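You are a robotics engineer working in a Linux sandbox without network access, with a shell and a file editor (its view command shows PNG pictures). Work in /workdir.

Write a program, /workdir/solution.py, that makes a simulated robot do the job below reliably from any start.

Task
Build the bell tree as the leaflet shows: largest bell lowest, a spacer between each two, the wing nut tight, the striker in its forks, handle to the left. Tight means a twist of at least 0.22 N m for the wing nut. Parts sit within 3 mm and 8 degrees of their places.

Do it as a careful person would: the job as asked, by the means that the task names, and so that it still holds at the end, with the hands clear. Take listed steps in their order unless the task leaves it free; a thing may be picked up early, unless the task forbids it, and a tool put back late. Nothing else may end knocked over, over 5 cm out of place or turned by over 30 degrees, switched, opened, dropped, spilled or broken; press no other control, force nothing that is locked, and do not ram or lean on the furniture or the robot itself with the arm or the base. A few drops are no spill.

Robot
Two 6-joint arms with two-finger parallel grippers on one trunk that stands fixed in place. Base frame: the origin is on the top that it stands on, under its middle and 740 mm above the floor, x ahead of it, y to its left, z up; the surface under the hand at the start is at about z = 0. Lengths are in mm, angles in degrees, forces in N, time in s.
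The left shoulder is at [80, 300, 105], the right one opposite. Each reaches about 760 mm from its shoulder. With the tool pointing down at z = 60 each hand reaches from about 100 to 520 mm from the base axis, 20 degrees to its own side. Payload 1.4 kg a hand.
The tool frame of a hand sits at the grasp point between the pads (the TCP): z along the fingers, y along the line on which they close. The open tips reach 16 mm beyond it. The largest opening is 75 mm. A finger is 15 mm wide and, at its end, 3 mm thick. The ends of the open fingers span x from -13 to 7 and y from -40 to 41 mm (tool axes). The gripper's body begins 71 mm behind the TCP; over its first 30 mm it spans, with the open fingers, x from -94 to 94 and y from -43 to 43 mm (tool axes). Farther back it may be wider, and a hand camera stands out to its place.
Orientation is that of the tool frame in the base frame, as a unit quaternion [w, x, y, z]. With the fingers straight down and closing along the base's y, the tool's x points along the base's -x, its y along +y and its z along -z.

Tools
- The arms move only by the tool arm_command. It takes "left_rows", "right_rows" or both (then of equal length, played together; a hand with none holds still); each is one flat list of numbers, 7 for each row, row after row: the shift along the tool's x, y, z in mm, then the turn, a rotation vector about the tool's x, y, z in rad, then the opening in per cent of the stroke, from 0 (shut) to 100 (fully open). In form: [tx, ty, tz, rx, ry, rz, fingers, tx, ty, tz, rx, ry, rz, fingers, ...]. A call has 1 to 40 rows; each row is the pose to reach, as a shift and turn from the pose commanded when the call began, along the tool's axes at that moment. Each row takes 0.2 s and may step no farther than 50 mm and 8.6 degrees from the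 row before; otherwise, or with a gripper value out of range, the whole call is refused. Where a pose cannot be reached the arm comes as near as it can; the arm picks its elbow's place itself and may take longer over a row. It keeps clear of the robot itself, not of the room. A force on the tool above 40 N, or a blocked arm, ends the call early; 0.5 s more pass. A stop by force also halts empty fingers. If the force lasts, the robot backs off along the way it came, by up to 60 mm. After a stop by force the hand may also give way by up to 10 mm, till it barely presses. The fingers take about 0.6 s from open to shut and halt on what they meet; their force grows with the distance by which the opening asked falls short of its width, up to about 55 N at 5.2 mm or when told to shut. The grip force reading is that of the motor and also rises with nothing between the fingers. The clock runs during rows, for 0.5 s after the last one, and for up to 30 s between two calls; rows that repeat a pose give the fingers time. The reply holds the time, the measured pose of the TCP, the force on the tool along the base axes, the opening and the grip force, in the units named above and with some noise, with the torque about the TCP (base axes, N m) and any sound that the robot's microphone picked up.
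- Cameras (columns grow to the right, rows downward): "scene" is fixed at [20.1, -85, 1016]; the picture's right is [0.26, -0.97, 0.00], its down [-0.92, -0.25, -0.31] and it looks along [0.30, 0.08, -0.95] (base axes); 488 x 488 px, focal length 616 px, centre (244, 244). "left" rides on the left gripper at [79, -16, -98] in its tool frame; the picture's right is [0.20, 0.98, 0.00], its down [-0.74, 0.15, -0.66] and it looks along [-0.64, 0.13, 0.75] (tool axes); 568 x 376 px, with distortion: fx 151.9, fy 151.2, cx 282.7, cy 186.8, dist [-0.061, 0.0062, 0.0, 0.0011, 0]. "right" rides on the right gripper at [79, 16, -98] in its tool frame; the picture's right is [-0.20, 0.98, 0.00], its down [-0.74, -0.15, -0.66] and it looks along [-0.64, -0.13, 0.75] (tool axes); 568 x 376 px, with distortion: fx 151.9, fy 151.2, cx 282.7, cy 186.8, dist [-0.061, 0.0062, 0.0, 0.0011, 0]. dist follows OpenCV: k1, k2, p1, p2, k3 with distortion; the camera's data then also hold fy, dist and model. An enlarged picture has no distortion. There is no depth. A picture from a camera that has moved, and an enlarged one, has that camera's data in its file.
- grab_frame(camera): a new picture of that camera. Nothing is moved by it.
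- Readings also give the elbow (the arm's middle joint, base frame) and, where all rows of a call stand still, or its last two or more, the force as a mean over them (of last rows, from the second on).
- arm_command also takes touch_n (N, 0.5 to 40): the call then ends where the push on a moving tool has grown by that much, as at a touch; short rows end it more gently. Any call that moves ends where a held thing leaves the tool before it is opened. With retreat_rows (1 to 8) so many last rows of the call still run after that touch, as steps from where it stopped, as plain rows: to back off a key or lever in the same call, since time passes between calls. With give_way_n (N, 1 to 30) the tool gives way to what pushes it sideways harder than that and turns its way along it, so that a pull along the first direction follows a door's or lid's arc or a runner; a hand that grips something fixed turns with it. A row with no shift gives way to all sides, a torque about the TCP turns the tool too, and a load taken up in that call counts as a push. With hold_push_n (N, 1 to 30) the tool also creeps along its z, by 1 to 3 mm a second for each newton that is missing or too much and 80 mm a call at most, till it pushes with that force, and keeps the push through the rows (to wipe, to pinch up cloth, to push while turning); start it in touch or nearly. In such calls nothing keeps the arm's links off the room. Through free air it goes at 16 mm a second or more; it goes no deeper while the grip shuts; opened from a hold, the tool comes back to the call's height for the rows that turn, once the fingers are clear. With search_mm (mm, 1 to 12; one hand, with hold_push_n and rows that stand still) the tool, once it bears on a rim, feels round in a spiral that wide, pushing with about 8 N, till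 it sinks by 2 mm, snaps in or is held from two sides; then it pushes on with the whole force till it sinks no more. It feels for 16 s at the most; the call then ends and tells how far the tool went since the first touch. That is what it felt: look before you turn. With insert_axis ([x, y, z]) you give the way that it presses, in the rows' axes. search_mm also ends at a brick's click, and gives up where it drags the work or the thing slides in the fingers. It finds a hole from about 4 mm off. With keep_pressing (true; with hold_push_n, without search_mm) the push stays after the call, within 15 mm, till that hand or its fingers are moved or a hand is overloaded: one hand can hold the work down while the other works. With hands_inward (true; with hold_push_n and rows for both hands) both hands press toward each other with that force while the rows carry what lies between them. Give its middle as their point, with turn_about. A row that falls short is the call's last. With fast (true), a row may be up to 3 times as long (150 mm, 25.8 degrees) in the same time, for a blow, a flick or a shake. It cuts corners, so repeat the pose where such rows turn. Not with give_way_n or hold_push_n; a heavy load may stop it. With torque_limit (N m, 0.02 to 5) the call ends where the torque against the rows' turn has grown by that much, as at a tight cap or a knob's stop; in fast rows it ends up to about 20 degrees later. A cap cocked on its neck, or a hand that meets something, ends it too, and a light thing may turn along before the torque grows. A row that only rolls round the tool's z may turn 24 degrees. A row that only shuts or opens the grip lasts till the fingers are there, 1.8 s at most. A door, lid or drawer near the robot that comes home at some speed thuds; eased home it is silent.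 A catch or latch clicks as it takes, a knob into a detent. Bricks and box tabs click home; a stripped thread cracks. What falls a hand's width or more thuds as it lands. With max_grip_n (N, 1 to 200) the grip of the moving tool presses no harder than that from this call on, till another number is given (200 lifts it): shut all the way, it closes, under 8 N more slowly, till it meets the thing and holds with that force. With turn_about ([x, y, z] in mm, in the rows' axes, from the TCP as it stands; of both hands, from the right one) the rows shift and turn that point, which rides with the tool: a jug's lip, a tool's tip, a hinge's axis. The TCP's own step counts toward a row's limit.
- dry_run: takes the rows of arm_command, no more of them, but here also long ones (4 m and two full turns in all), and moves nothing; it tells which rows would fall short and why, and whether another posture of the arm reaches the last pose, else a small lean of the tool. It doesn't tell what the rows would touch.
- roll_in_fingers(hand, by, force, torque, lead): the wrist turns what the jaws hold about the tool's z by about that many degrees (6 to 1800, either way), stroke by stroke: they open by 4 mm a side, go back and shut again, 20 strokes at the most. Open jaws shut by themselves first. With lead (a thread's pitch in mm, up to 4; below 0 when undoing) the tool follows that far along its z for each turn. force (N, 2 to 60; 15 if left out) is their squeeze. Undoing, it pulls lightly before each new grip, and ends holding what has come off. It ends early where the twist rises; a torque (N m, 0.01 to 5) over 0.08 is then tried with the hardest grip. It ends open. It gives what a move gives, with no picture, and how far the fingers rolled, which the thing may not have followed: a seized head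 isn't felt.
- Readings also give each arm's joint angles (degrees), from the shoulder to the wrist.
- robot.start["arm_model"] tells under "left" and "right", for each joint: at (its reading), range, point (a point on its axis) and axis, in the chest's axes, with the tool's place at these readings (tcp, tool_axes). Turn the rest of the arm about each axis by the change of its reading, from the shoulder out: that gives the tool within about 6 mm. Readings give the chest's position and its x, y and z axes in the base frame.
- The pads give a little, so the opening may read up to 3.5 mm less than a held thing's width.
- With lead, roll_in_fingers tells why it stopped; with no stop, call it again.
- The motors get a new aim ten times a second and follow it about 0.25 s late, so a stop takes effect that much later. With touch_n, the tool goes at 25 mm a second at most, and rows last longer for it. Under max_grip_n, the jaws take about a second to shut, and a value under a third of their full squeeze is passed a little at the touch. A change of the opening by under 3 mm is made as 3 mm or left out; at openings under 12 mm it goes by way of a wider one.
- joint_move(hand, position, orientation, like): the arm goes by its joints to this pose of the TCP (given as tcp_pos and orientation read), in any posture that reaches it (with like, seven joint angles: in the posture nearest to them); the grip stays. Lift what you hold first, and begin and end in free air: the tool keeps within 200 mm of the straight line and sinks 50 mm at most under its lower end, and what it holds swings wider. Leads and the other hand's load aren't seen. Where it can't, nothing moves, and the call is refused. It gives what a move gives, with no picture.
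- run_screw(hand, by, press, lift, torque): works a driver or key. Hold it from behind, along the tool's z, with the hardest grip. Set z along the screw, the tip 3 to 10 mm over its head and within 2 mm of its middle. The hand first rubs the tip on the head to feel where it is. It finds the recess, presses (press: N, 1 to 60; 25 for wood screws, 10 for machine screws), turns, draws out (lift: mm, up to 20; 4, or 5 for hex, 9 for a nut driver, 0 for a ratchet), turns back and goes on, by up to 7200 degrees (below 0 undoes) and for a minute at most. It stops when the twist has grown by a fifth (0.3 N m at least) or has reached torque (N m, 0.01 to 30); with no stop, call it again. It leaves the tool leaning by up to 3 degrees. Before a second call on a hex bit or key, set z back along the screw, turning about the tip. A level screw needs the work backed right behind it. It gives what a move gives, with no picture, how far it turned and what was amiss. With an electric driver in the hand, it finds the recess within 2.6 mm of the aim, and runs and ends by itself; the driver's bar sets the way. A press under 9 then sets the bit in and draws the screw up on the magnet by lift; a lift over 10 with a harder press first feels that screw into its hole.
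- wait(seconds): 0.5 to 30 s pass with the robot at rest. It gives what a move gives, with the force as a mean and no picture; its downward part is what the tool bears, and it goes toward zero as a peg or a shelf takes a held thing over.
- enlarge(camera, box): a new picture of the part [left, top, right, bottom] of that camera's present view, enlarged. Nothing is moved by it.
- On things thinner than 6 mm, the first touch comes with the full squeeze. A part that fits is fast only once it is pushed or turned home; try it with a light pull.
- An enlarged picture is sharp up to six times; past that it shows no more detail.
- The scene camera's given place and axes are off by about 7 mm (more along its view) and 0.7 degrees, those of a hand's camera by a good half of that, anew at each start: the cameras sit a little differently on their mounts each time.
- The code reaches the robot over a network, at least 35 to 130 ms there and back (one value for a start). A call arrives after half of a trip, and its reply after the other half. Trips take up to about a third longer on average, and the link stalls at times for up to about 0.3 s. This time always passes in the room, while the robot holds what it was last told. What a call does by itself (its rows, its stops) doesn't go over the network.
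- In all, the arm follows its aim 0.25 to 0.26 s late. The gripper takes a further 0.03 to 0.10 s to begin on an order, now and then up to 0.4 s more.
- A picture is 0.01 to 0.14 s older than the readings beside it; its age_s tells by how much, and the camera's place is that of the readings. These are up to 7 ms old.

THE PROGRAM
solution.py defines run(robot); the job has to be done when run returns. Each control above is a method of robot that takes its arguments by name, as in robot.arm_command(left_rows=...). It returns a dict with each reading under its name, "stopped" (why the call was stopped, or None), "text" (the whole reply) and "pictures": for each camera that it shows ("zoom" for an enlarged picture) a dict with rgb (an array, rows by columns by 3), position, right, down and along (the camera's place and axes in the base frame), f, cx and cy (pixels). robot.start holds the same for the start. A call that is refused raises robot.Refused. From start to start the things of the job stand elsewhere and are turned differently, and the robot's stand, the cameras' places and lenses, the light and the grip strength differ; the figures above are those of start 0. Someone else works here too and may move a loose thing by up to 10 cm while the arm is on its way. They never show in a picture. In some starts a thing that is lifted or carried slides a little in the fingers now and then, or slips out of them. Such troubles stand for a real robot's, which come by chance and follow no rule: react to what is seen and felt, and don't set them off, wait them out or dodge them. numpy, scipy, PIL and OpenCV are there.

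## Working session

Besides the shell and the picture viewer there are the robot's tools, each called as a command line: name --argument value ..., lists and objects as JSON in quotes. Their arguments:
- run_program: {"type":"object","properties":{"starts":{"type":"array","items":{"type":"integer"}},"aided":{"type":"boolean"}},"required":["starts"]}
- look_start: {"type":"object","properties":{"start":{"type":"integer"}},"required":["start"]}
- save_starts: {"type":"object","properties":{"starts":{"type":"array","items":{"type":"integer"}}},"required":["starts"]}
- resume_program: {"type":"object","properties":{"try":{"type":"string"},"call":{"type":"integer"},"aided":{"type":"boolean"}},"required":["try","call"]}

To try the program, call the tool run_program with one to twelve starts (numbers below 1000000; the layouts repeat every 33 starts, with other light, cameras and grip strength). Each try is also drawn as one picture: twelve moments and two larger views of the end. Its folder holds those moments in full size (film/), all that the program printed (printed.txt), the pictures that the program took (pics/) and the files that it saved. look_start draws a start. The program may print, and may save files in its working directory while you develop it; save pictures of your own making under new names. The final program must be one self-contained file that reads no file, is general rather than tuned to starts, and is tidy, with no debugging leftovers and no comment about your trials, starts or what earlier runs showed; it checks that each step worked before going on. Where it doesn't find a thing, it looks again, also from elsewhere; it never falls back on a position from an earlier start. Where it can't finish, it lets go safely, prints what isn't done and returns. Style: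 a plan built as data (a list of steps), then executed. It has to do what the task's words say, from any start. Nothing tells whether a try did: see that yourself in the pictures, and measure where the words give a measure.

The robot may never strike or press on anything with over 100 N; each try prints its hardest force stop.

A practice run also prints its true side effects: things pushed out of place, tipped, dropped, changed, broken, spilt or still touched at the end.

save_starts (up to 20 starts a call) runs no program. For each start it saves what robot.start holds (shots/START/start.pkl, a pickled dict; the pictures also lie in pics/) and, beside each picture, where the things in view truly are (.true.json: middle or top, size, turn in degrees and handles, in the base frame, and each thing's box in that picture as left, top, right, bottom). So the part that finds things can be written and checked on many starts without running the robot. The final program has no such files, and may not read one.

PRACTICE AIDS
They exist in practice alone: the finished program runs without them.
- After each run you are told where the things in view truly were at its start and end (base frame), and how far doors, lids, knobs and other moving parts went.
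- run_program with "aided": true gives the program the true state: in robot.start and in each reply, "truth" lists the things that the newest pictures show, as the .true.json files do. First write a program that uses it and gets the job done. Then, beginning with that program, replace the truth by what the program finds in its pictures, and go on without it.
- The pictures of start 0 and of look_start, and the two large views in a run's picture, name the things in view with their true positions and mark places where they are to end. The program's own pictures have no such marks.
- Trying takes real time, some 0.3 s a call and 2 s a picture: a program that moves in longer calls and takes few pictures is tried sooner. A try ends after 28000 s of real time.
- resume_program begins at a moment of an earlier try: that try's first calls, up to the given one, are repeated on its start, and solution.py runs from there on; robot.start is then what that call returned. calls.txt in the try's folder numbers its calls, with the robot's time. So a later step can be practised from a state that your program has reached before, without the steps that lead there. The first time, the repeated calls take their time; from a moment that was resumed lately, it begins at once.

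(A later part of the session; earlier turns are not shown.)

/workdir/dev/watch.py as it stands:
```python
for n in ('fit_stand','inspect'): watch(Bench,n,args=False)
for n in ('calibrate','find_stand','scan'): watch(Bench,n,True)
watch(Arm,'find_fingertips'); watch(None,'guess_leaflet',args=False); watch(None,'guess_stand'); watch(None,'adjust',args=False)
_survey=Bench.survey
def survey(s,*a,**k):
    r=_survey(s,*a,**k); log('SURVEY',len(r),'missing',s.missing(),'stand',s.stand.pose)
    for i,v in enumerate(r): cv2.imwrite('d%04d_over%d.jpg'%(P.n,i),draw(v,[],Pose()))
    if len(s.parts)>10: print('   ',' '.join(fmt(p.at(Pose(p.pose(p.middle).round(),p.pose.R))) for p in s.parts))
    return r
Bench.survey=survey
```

run_program --starts '[0,3]'

```text
start 0: the program ran to its end; ended at 85 s after 66 calls; force stops 0; side effects: none; picture: runs/021_start0/film.png
truly, at the start (base frame, mm): bell tree stand middle [368.0, 7.0, 89.0], turned -159.0 degrees; cup bell middle [400.0, -170.0, 18.0], turned -91.0 degrees; spacer middle [152.0, 54.0, 5.0], turned -121.0 degrees; cup bell middle [427.0, 324.0, 17.0], turned -125.0 degrees; spacer middle [251.0, 159.0, 5.0], turned -77.0 degrees; cup bell middle [307.0, -288.0, 16.0], turned -7.0 degrees; spacer middle [323.0, 151.0, 5.0], turned 88.0 degrees; cup bell middle [426.0, 174.0, 15.0], turned 132.0 degrees; spacer middle [288.0, 333.0, 5.0], turned -54.0 degrees; cup bell middle [459.0, -291.0, 14.0], turned -70.0 degrees; spacer middle [110.0, 234.0, 5.0], turned -125.0 degrees; cup bell middle [299.0, -172.0, 13.0], turned -81.0 degrees; striker middle [160.0, -180.0, 7.0], turned -106.0 degrees; wing nut middle [186.0, 219.0, 9.0], turned 178.0 degrees; leaflet middle [598.0,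 23.0, 133.0], turned -89.0 degrees
truly, at the end (base frame, mm): bell tree stand middle [368.0, 7.0, 89.0], turned -159.0 degrees; cup bell middle [400.0, -170.0, 18.0], turned -91.0 degrees; spacer middle [152.0, 54.0, 5.0], turned -121.0 degrees; cup bell middle [427.0, 324.0, 17.0], turned -125.0 degrees; spacer middle [251.0, 159.0, 5.0], turned -77.0 degrees; cup bell middle [307.0, -288.0, 16.0], turned -7.0 degrees; spacer middle [323.0, 151.0, 5.0], turned 88.0 degrees; cup bell middle [426.0, 174.0, 15.0], turned 132.0 degrees; spacer middle [288.0, 333.0, 5.0], turned -54.0 degrees; cup bell middle [459.0, -291.0, 14.0], turned -70.0 degrees; spacer middle [110.0, 234.0, 5.0], turned -125.0 degrees; cup bell middle [299.0, -172.0, 13.0], turned -81.0 degrees; striker middle [160.0, -180.0, 7.0], turned -106.0 degrees; wing nut middle [186.0, 219.0, 9.0], turned 178.0 degrees; leaflet middle [598.0, 23.0, 133.0], turned -89.0 degrees
y-159 t0> 0.06]  
35 51s  fit_stand -> fit<[370.3   9.8   0.5] y-159 t1> 0.82/170 0.82/170 
35 51s  adjust -> [[ 0.   0.9 -0.2 -0.1 -0.2 -0.7  0.2 -0.   3.1 -0.4  0.5  1.8 -0.6 -1.2] <[373.2  10.    0. ] y-158 t0> 0.39]  
37 54s  fit_stand -> fit<[372.7  13.3   3.3] y-158 t0> 0.93/223 0.93/223 
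37 54s  adjust -> [[-0.   0.2  0.1  0.6 -0.5 -0.5  5.8 -0.6 -3.1 -0.5 -0.   3.  -0.8 -2. ] <[373.2   7.1   0. ] y-158 t0> 0.77]  
39 56s  fit_stand -> fit<[372.4   5.4  -0.1] y-159 t0> 0.94/220 0.94/220 
39 56s  adjust -> [[-0.1  0.2  0.6  0.  -0.6 -0.3  5.6 -1.  -1.4 -0.6 -0.   2.7 -0.7 -2.1] <[373.3   7.    0. ] y-159 t0> 1.22]  
41 61s  fit_stand -> fit<[371.8   9.8   0.8] y-158 t1> 0.92/238 0.92/238 
41 61s  adjust -> [[-0.1  0.4  0.   0.7 -0.6 -0.   6.9 -1.5 -4.3 -0.5 -0.4  3.3 -0.2 -1.6] <[373.    6.1   0. ] y-159 t0> 1.74]  
42 65s > scan right
44 65s  inspect -> 96 mm bell<[ 402.3 -172.7    0.1] y0 t0> 0.99/176 
45 65s  inspect -> 80 mm bell<[ 308.9 -291.     0.6] y0 t0> 0.97/183 
46 65s  inspect -> 64 mm bell<[ 461.  -294.4    1.2] y0 t0> 0.98/148 
47 65s  inspect -> 56 mm bell<[ 302.  -174.8    0.3] y-0 t0> 0.95/108 
48 65s  inspect -> spacer<[114.7 231.7  -0.1] y0 t0> 1.00/64 
49 65s  inspect -> spacer<[292.7 332.8  -1. ] y-0 t0> 1.00/32 
50 65s  inspect -> spacer<[255.2 156.8   0.1] y-0 t0> 1.00/43 
51 65s  inspect -> spacer<[155.7  51.8   0.4] y0 t0> 1.00/70 
52 65s  inspect -> spacer<[ 177.5 -105.4   10.5] y75 t88> 0.76/32 
53 65s  inspect -> nut<[191.7 201.2   0.1] y151 t0> 0.58/53 
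53 65s scan -> view  cpu 2
55 74s > scan left
57 74s  inspect -> 88 mm bell<[429.3 321.2  -2.9] y-0 t1> 0.97/181 
58 74s  inspect -> 72 mm bell<[428.4 170.9  -2.2] y-0 t0> 0.97/144 
59 74s  inspect -> None 0.48/81 
59 74s scan -> view  
60 78s > scan left
61 78s scan -> view  
63 85s > scan right
65 85s  inspect -> striker<[ 160.  -178.2   -0.2] y-106 t0> 0.88/119 
65 85s scan -> view  
65 85s SURVEY 4 missing [] stand <[373.    6.1   0. ] y-159 t0>
    96 mm bell<[ 402. -173.   18.] y0 t0> 80 mm bell<[ 309. -291.   16.] y0 t0> 64 mm bell<[ 461. -294.   15.] y0 t0> 56 mm bell<[ 302. -175.   13.] y-0 t0> spacer<[115. 232.   5.] y0 t0> spacer<[293. 333.   4.] y-0 t0> spacer<[255. 157.   5.] y-0 t0> spacer<[156.  52.   5.] y0 t0> spacer<[ 182. -107.   11.] y75 t88> nut<[192. 201.  11.] y151 t0> 88 mm bell<[430. 321.  14.] y-0 t1> 72 mm bell<[428. 171.  12.] y-0 t0> striker<[ 160. -178.   -0.] y-106 t0>
66 85s guess_leaflet -> <[482.5   7.5   0. ] y-87 t0>  
66 85s END cpu 15

start 3: the program crashed; ended at 60 s after 54 calls; force stops 0; side effects: none; picture: runs/021_start3/film.png
truly, at the start (base frame, mm): bell tree stand middle [377.0, -280.0, 89.0], turned -5.0 degrees; cup bell middle [621.0, -293.0, 18.0], turned -37.0 degrees; spacer middle [225.0, -332.0, 5.0], turned -72.0 degrees; cup bell middle [164.0, -4.0, 17.0], turned -31.0 degrees; cup bell middle [552.0, -472.0, 16.0], turned -50.0 degrees; cup bell middle [256.0, -78.0, 15.0], turned -28.0 degrees; spacer middle [130.0, -147.0, 5.0], turned -79.0 degrees; cup bell middle [698.0, -395.0, 14.0], turned -23.0 degrees; spacer middle [107.0, -193.0, 5.0], turned -42.0 degrees; cup bell middle [498.0, -394.0, 13.0], turned -46.0 degrees; striker middle [351.0, -541.0, 7.0], turned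 -82.0 degrees; wing nut middle [237.0, -189.0, 11.0], turned -17.0 degrees; leaflet middle [505.0, 30.0, 133.0], turned -54.0 degrees
truly, at the end (base frame, mm): bell tree stand middle [377.0, -280.0, 89.0], turned -5.0 degrees; cup bell middle [621.0, -293.0, 18.0], turned -37.0 degrees; spacer middle [225.0, -332.0, 5.0], turned -72.0 degrees; cup bell middle [164.0, -4.0, 17.0], turned -31.0 degrees; spacer middle [179.0, -195.0, 5.0], turned -69.0 degrees; cup bell middle [552.0, -472.0, 16.0], turned -50.0 degrees; spacer middle [168.0, -124.0, 5.0], turned -9.0 degrees; cup bell middle [256.0, -78.0, 15.0], turned -28.0 degrees; spacer middle [130.0, -147.0, 5.0], turned -79.0 degrees; cup bell middle [698.0, -395.0, 14.0], turned -23.0 degrees; spacer middle [107.0, -193.0, 5.0], turned -42.0 degrees; cup bell middle [498.0, -394.0, 13.0], turned -46.0 degrees; striker middle [351.0, -541.0, 7.0], turned -82.0 degrees; wing nut middle [237.0, -189.0, 11.0], turned -17.0 degrees; leaflet middle [505.0, 30.0, 133.0], turned -54.0 degrees
uess_stand view -> None  
33 41s  fit_stand -> None 0.20/48 
34 41s  guess_stand view -> None  
36 44s  fit_stand -> None 0.27/61 
37 44s  guess_stand view -> None  
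39 47s  fit_stand -> None 0.28/61 
40 47s  guess_stand view -> None  
42 50s  fit_stand -> None 0.22/49 
43 50s  guess_stand view -> <[ 389.5 -405.7    0. ] y77 t0>  
44 50s  fit_stand -> None 0.46/98 
46 54s  fit_stand -> None 0.26/58 
47 54s  guess_stand view -> None  
49 56s  fit_stand -> None 0.25/55 
50 56s  guess_stand view -> None  
52 59s  fit_stand -> None 0.27/58 
53 59s  guess_stand view -> None  
53 59s > calibrate right
53 59s  END cpu 9
Traceback (most recent call last):
  File "solution.py", line 1480, in run
    try: _run(P)
         ~~~~^^^
  File "solution.py", line 1399, in run
    bench.calibrate_arms()
    ~~~~~~~~~~~~~~~~~~~~^^
  File "solution.py", line 1299, in calibrate_arms
    self.calibrate(arm)
    ~~~~~~~~~~~~~~^^^^^
  File "solution.py", line 1458, in g
    try: r=f(*a,**k)
           ~^^^^^^^^
  File "solution.py", line 1283, in calibrate
    self.view_from(arm, self.stand.pose(STAND_MARKS), used)
    ~~~~~~~~~~~~~~^^^^^^^^^^^^^^^^^^^^^^^^^^^^^^^^^^^^^^^^^
  File "solution.py", line 1217, in view_from
    self.park(self.other(arm))
    ~~~~~~~~~^^^^^^^^^^^^^^^^^
  File "solution.py", line 1179, in park
    self.travel(arm, parking(arm))
    ~~~~~~~~~~~^^^^^^^^^^^^^^^^^^^
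  File "solution.py", line 1172, in travel
    if not arm.follow([q for q in route[:-1] for _ in range(2)] + route[-1:], hold=2):
           ~~~~~~~~~~^^^^^^^^^^^^^^^^^^^^^^^^^^^^^^^^^^^^^^^^^^^^^^^^^^^^^^^^^^^^^^^^
  File "solution.py", line 637, in follow
    done = self.send(commands[1:], pace, hold, **options)
  File "solution.py", line 617, in send
    self.read(self.robot.arm_command(**{self.hand + '_rows': self.rows(rows[:count])}, **options))
              ~~~~~~~~~~~~~~~~~~~~~~^^^^^^^^^^^^^^^^^^^^^^^^^^^^^^^^^^^^^^^^^^^^^^^^^^^^^^^^^^^^^
  File "solution.py", line 1411, in g
    out=f(**k); s.n+=1; s.t=out.get('t',s.t) or s.t
Refused: row 2 steps farther than a row can; nothing moved
```

```bash
cd /workdir; ls; ls src dev runs; wc -l src/*.py dev/*.py; cat dev/build.sh
```

```text
dev
pics
runs
shots
solution.py
src
start0
dev:
__pycache__
ba.pkl
ba.py
base.py
build.sh
cal.pkl
cal.py
dims.py
errfit.py
exp.py
fitkin.py
hooks.py
kin.py
lib.py
m.png
mont.py
ov.py
p.sh
reach.py
state0.pkl
state0b.pkl
state6.pkl
state6b.pkl
state6c.pkl
survey.py
sv0.png
sv1.png
sv2.png
t1.py
tipfit.py
v9.py
watch.py
x_servo.py

runs:
002_start1
004_start0
005_start2
006_start0
007_start0
008_start0
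009_start0
010_start0
011_start0
012_start0
013_start0
014_start0
015_start6
016_start6
017_start6
018_start6
019_start6
020_start0
020_start1
020_start13
020_start18
020_start20
020_start27
020_start28
020_start3
020_start30
020_start31
020_start32
020_start4
021_start0
021_start3

src:
a_geom.py
b_kin.py
c_shapes.py
d_vision.py
e_arm.py
f_plan.py
g_things.py
h_find.py
i_bench.py
z_run.py
   112 src/a_geom.py
    52 src/b_kin.py
   125 src/c_shapes.py
   205 src/d_vision.py
   231 src/e_arm.py
   142 src/f_plan.py
   107 src/g_things.py
   136 src/h_find.py
   280 src/i_bench.py
     8 src/z_run.py
    73 dev/ba.py
    40 dev/base.py
    19 dev/cal.py
    32 dev/dims.py
    32 dev/errfit.py
   135 dev/exp.py
    19 dev/fitkin.py
    66 dev/hooks.py
    31 dev/kin.py
    16 dev/lib.py
    13 dev/mont.py
    12 dev/ov.py
    22 dev/reach.py
    21 dev/survey.py
    10 dev/t1.py
    36 dev/tipfit.py
    20 dev/v9.py
    10 dev/watch.py
    28 dev/x_servo.py
  2033 total
#!/bin/bash
# build.sh [final]: concatenate the sources into solution.py
cd /workdir
python3 - "$1" <<'P'
import glob,sys,re
s='\n\n\n'.join(open(f).read().strip('\n') for f in sorted(glob.glob('src/*.py')))+'\n'
if sys.argv[1]!='final':
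    s+='\n\n# ==== development hooks\nimport sys, time, pickle, os\nnp.set_printoptions(precision=1, suppress=True, linewidth=200)\n'+open('dev/hooks.py').read().replace("exec(open('/workdir/dev/watch.py').read())",open('dev/watch.py').read())
open('solution.py','w').write(s); compile(s,'solution.py','exec'); print(s.count('\n'),'lines')
P
```

```bash
cd /workdir; cat src/a_geom.py src/b_kin.py src/c_shapes.py
```

```text
import contextlib
import copy
import itertools

import cv2
import numpy as np
from scipy.optimize import least_squares
from scipy.sparse.csgraph import dijkstra
from scipy.spatial.transform import Rotation

# Lengths are in mm and angles in degrees.

# ---------------------------------------------------------------- geometry

X, Y, Z = np.eye(3)
DOWN = np.diag([-1.0, 1.0, -1.0])


def cos(angle):
    return np.cos(np.radians(angle))


def sin(angle):
    return np.sin(np.radians(angle))


def rot_x(a):
    return np.array([[1, 0, 0], [0, cos(a), -sin(a)], [0, sin(a), cos(a)]])


def rot_y(a):
    return np.array([[cos(a), 0, sin(a)], [0, 1, 0], [-sin(a), 0, cos(a)]])


def rot_z(a):
    return np.array([[cos(a), -sin(a), 0], [sin(a), cos(a), 0], [0, 0, 1]])


def turn(vector):
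    """The rotation matrix of a rotation vector."""
    return cv2.Rodrigues(np.radians(np.asarray(vector, float)))[0]


def turn_of(matrix):
    """The rotation vector of a rotation matrix."""
    return np.degrees(Rotation.from_matrix(matrix).as_rotvec())


def size(vector):
    return float(np.linalg.norm(vector))


def unit(vector):
    return vector / (np.linalg.norm(vector, axis=-1, keepdims=True) + 1e-12)


def angle_between(a, b):
    return float(np.degrees(np.arctan2(size(np.cross(a, b)), np.dot(a, b))))


def swing(a, b):
    """The least rotation that takes the direction a to the direction b."""
    return turn(unit(np.cross(a, b)) * angle_between(a, b))


def bearing(vector):
    return float(np.degrees(np.arctan2(vector[1], vector[0])))


def wrap(angle, period=360.0):
    return (angle + period / 2) % period - period / 2


def aim(heading, lean):
    """The tool's axes with the fingers leaning from straight down towards a heading."""
    return rot_z(heading) @ rot_y(-lean) @ DOWN


class Pose:
    """A rigid placement: pose @ pose chains two, pose(points) carries points."""

    def __init__(self, p=(0, 0, 0), R=None):
        self.p = np.array(p, float)
        self.R = np.eye(3) if R is None else np.array(R, float)

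    def __call__(self, points):
        return np.asarray(points, float) @ self.R.T + self.p

    def __matmul__(self, other):
        return Pose(self(other.p), self.R @ other.R)

    def inverse(self):
        return Pose(-self.R.T @ self.p, self.R.T)

    def shifted(self, by):
        return Pose(self.p + by, self.R)

    def turned(self, R, about):
        return Pose(R @ (self.p - about) + about, R @ self.R)

    def towards(self, other, share):
        return Pose(self.p + (other.p - self.p) * share, turn(turn_of(other.R @ self.R.T) * share) @ self.R)

    @property
    def yaw(self):
        return bearing(self.R[:, 0])

    @property
    def tilt(self):
        return angle_between(self.R[:, 2], Z)


# ---------------------------------------------------------------- the arms' kinematics

SIDE = {'left': 1.0, 'right': -1.0}
JOINT_LOW = np.array([-148.0, -88.0, 28.0, -88.0, 2.0, -118.0])
JOINT_HIGH = np.array([173.0, 118.0, 175.0, 88.0, 178.0, 118.0])
UPPER_ARM, FOREARM, WRIST_DROP = 264.0, np.array([245.0, 0.0, 60.0]), 74.0
WRIST_IN_TOOL = np.array([-44.0, 0.0, -166.3])
TIP = np.array([0.0, 0.0, 16.0])


def arm_base(hand):
    return np.array([60.0, 300.0 * SIDE[hand], 105.0])


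def arm_chain(hand, q):
    """The shoulder, the elbow, the wrist's first joint and the wrist's middle, and the tool's pose."""
    s = SIDE[hand]
    R = rot_z(-s * q[0])
    points = [arm_base(hand) + R @ (20 * X)]
    for angle, link in ((q[1], UPPER_ARM * Z), (q[2] - 90, FOREARM), (q[3] - 90, -WRIST_DROP * Z)):
        R = R @ rot_y(angle)
        points.append(points[-1] + R @ link)
    R = R @ rot_x(s * (q[4] - 90)) @ rot_z(s * q[5]) @ DOWN
    return points, Pose(points[-1] - R @ WRIST_IN_TOOL, R)


def tool_pose(hand, q):
    return arm_chain(hand, q)[1]


def joints_for(hand, pose):
    """The joint angles that give a tool pose, or None where it lies too far off."""
    s = SIDE[hand]
    wrist = pose(WRIST_IN_TOOL) - arm_base(hand)
    heading = bearing(wrist)
    M = rot_z(-heading) @ pose.R @ DOWN
    pitch, roll = bearing([M[2, 2], M[0, 2]]), bearing([M[1, 1], M[1, 0]])
    sideways = -np.degrees(np.arcsin(np.clip(M[1, 2], -1, 1)))
    reach = np.array([size(wrist[:2]) - 20 + WRIST_DROP * sin(pitch), wrist[2] + WRIST_DROP * cos(pitch)])
    bend = (UPPER_ARM ** 2 + size(reach) ** 2 - size(FOREARM) ** 2) / (2 * UPPER_ARM * size(reach))
    if abs(bend) > 1:
        return None
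    shoulder = 90 - bearing(reach) - np.degrees(np.arccos(bend))
    forearm = bearing(FOREARM[::2]) - bearing(reach - UPPER_ARM * np.array([sin(shoulder), cos(shoulder)]))
    return np.array([-s * heading, shoulder, forearm - shoulder + 90, pitch - forearm + 90, 90 + s * sideways, s * roll])


def joint_room(q):
    """How far the joints are from their nearest end."""
    return -99.0 if q is None else float(min((q - JOINT_LOW).min(), (JOINT_HIGH - q).min()))


# ---------------------------------------------------------------- the parts' shapes

class Piece:
    """A convex piece of a part, with the kind of edge that its outline makes in a picture.

    A piece hides the outlines of the other pieces of its layer and of the layers below.
    """

    def __init__(self, points, edge, layer=0, weight=1.0):
        self.points = np.asarray(points, float)
        self.edge, self.layer, self.weight = edge, layer, weight


def lathe(profile, count=48, centre=(0, 0, 0)):
    """Points on the rings (radius, height) of a round body."""
    a = np.arange(count) * 360.0 / count
    return np.vstack([np.c_[r * cos(a), r * sin(a), np.full(count, z)] for r, z in profile]) + centre


def block(xs, ys, zs):
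    return np.array(list(itertools.product(xs, ys, zs)), float)


def chamfered(radius, low, high, by):
    return [(radius - by, low), (radius, low + by), (radius, high - by), (radius - by, high)]


BELL_WIDTHS = (96, 88, 80, 72, 64, 56)
BOSS_HEIGHT, BOSS_RADIUS, BELL_BORE_LENGTH, BORE_RADIUS = 9.0, 10.0, 11.0, 4.5
SPACER_HEIGHT, SPACER_RADIUS = 10.0, 9.5
HUB_HEIGHT, HUB_RADIUS = 11.5, 8.5
PLATE = np.array([85.0, 68.5, 14.0])
ROD = np.array([0.0, 13.5, 0.0])
ROD_TOP, THREAD_FOOT, SLEEVE_TOP = 178.0, 166.0, 50.0
FORK_X, FORK_Y, FORK_FLOOR, FORK_TOP = 35.0, -52.5, 24.0, 36.0


def bell_height(width):
    return 11.0 + width / 4


def bell_shape(width):
    """A bell, with the origin at the middle of its rim."""
    top, t = bell_height(width), np.linspace(0, 85, 18)
    dome = np.c_[width / 2 * cos(t) ** 0.57, (top - BOSS_HEIGHT) * sin(t) ** 1.25]
    return [Piece(lathe(dome, 72), 'gold'),
            Piece(lathe(chamfered(BOSS_RADIUS, top - BOSS_HEIGHT - 1, top, 0.8)), 'gold'),
            Piece(lathe([(BORE_RADIUS, top)]), 'dark', layer=1)]


def spacer_shape():
    return [Piece(lathe(chamfered(SPACER_RADIUS, 0, SPACER_HEIGHT, 0.7)), 'red')]


def nut_shape():
    """The wing nut, with the origin under the middle of its hub and the wings along x."""
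    wing = np.array([(7, 2.1), (13, 4.2), (21, 13.8), (21, 20), (20, 21), (14.2, 21), (7, 10.8)])
    wings = [np.array([(side * x, y, z) for x, z in wing for y in (-1.7, 1.7)]) for side in (1, -1)]
    hub = lathe([(7.9, 0), (HUB_RADIUS, 0.6), (8.1, HUB_HEIGHT - 0.6), (7.5, HUB_HEIGHT)])
    return [Piece(points, 'any') for points in (hub, *wings)]


def striker_shape():
    """The striker, with the origin at the middle of its axis, x towards its head and a flat side down."""
    def bar(profile, count):
        return lathe(profile, count)[:, [2, 0, 1]]
    return [Piece(bar([(8.66, -87.5), (8.66, -40.5)], 6), 'dark'),
            Piece(bar(chamfered(8.66, 75.5, 87.5, 1.0), 6), 'gold'),
            Piece(bar([(3, -41), (3, 76)], 16), 'gold')]


def plate_points():
    ball = unit(block(*[(-1, 0, 1)] * 3)) * 1.5
    x, y, z = PLATE - 1.5
    return (block((-x, x), (-y, y), (1.5, z))[:, None] + ball).reshape(-1, 3)


def fork_pieces():
    pieces = []
    for x in (-FORK_X, FORK_X):
        xs = (x - 4, x + 4)
        pieces.append(block(xs, (FORK_Y - 9, FORK_Y + 9), (PLATE[2], FORK_FLOOR)))
        for s in (-1, 1):
            pieces.append(np.vstack([block(xs, (FORK_Y + 4 * s, FORK_Y + 9 * s), (FORK_FLOOR - 1, FORK_TOP - 4)),
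                                     block(xs, (FORK_Y + 7 * s, FORK_Y + 9 * s), (FORK_TOP,))]))
    return [Piece(points, 'bright', layer=1, weight=0.5) for points in pieces]


def rod_piece(low):
    return Piece(lathe([(4, low), (4, ROD_TOP - 1.3), (2.7, ROD_TOP)], 48, ROD), 'any', layer=20)


def stand_shape(covered=SLEEVE_TOP):
    return [Piece(plate_points(), 'dark'), *fork_pieces(),
            Piece(lathe([(18, 18)], 72, ROD), 'bright', layer=1),
            Piece(lathe([(9, 18), (9, SLEEVE_TOP)], 48, ROD), 'any', layer=2, weight=0.5),
            rod_piece(covered)]


# ---------------------------------------------------------------- the gripper's shape

def finger_section(opening, side, z, thickness=None):
    """The corners of a cut through a finger, in the tool's frame."""
    back, face = 16.0 - z, opening / 2 + 0.2
    return block((5.0, -6.1 - 0.89 * back), (side * face, side * (face + (thickness or 2.75 + 0.18 * back))), (z,))


def finger_tips(opening):
    pieces = []
    for side in (1, -1):
        cuts = [finger_section(opening, side, z) for z in (16, -3, -1, -30)]
        pieces += [Piece(np.vstack(cuts[:2]), 'dark'), Piece(np.vstack(cuts[2:]), None)]
    return pieces


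def gripper_bodies(opening):
    """Convex bodies that together cover the gripper as its own camera sees it."""
    bodies = [block((-92, 8), (-64, 64), (-69, -105)), lathe([(34, -100), (34, -200)], 16, (-44, 0, 0))]
    for side in (1, -1):
        knee = finger_section(opening, side, -7)
        bodies.append(np.vstack([finger_section(opening, side, 16), knee]))
        bodies.append(np.vstack([knee, finger_section(opening, side, -55, 28), finger_section(opening, side, -72, 27)]))
    return bodies
```

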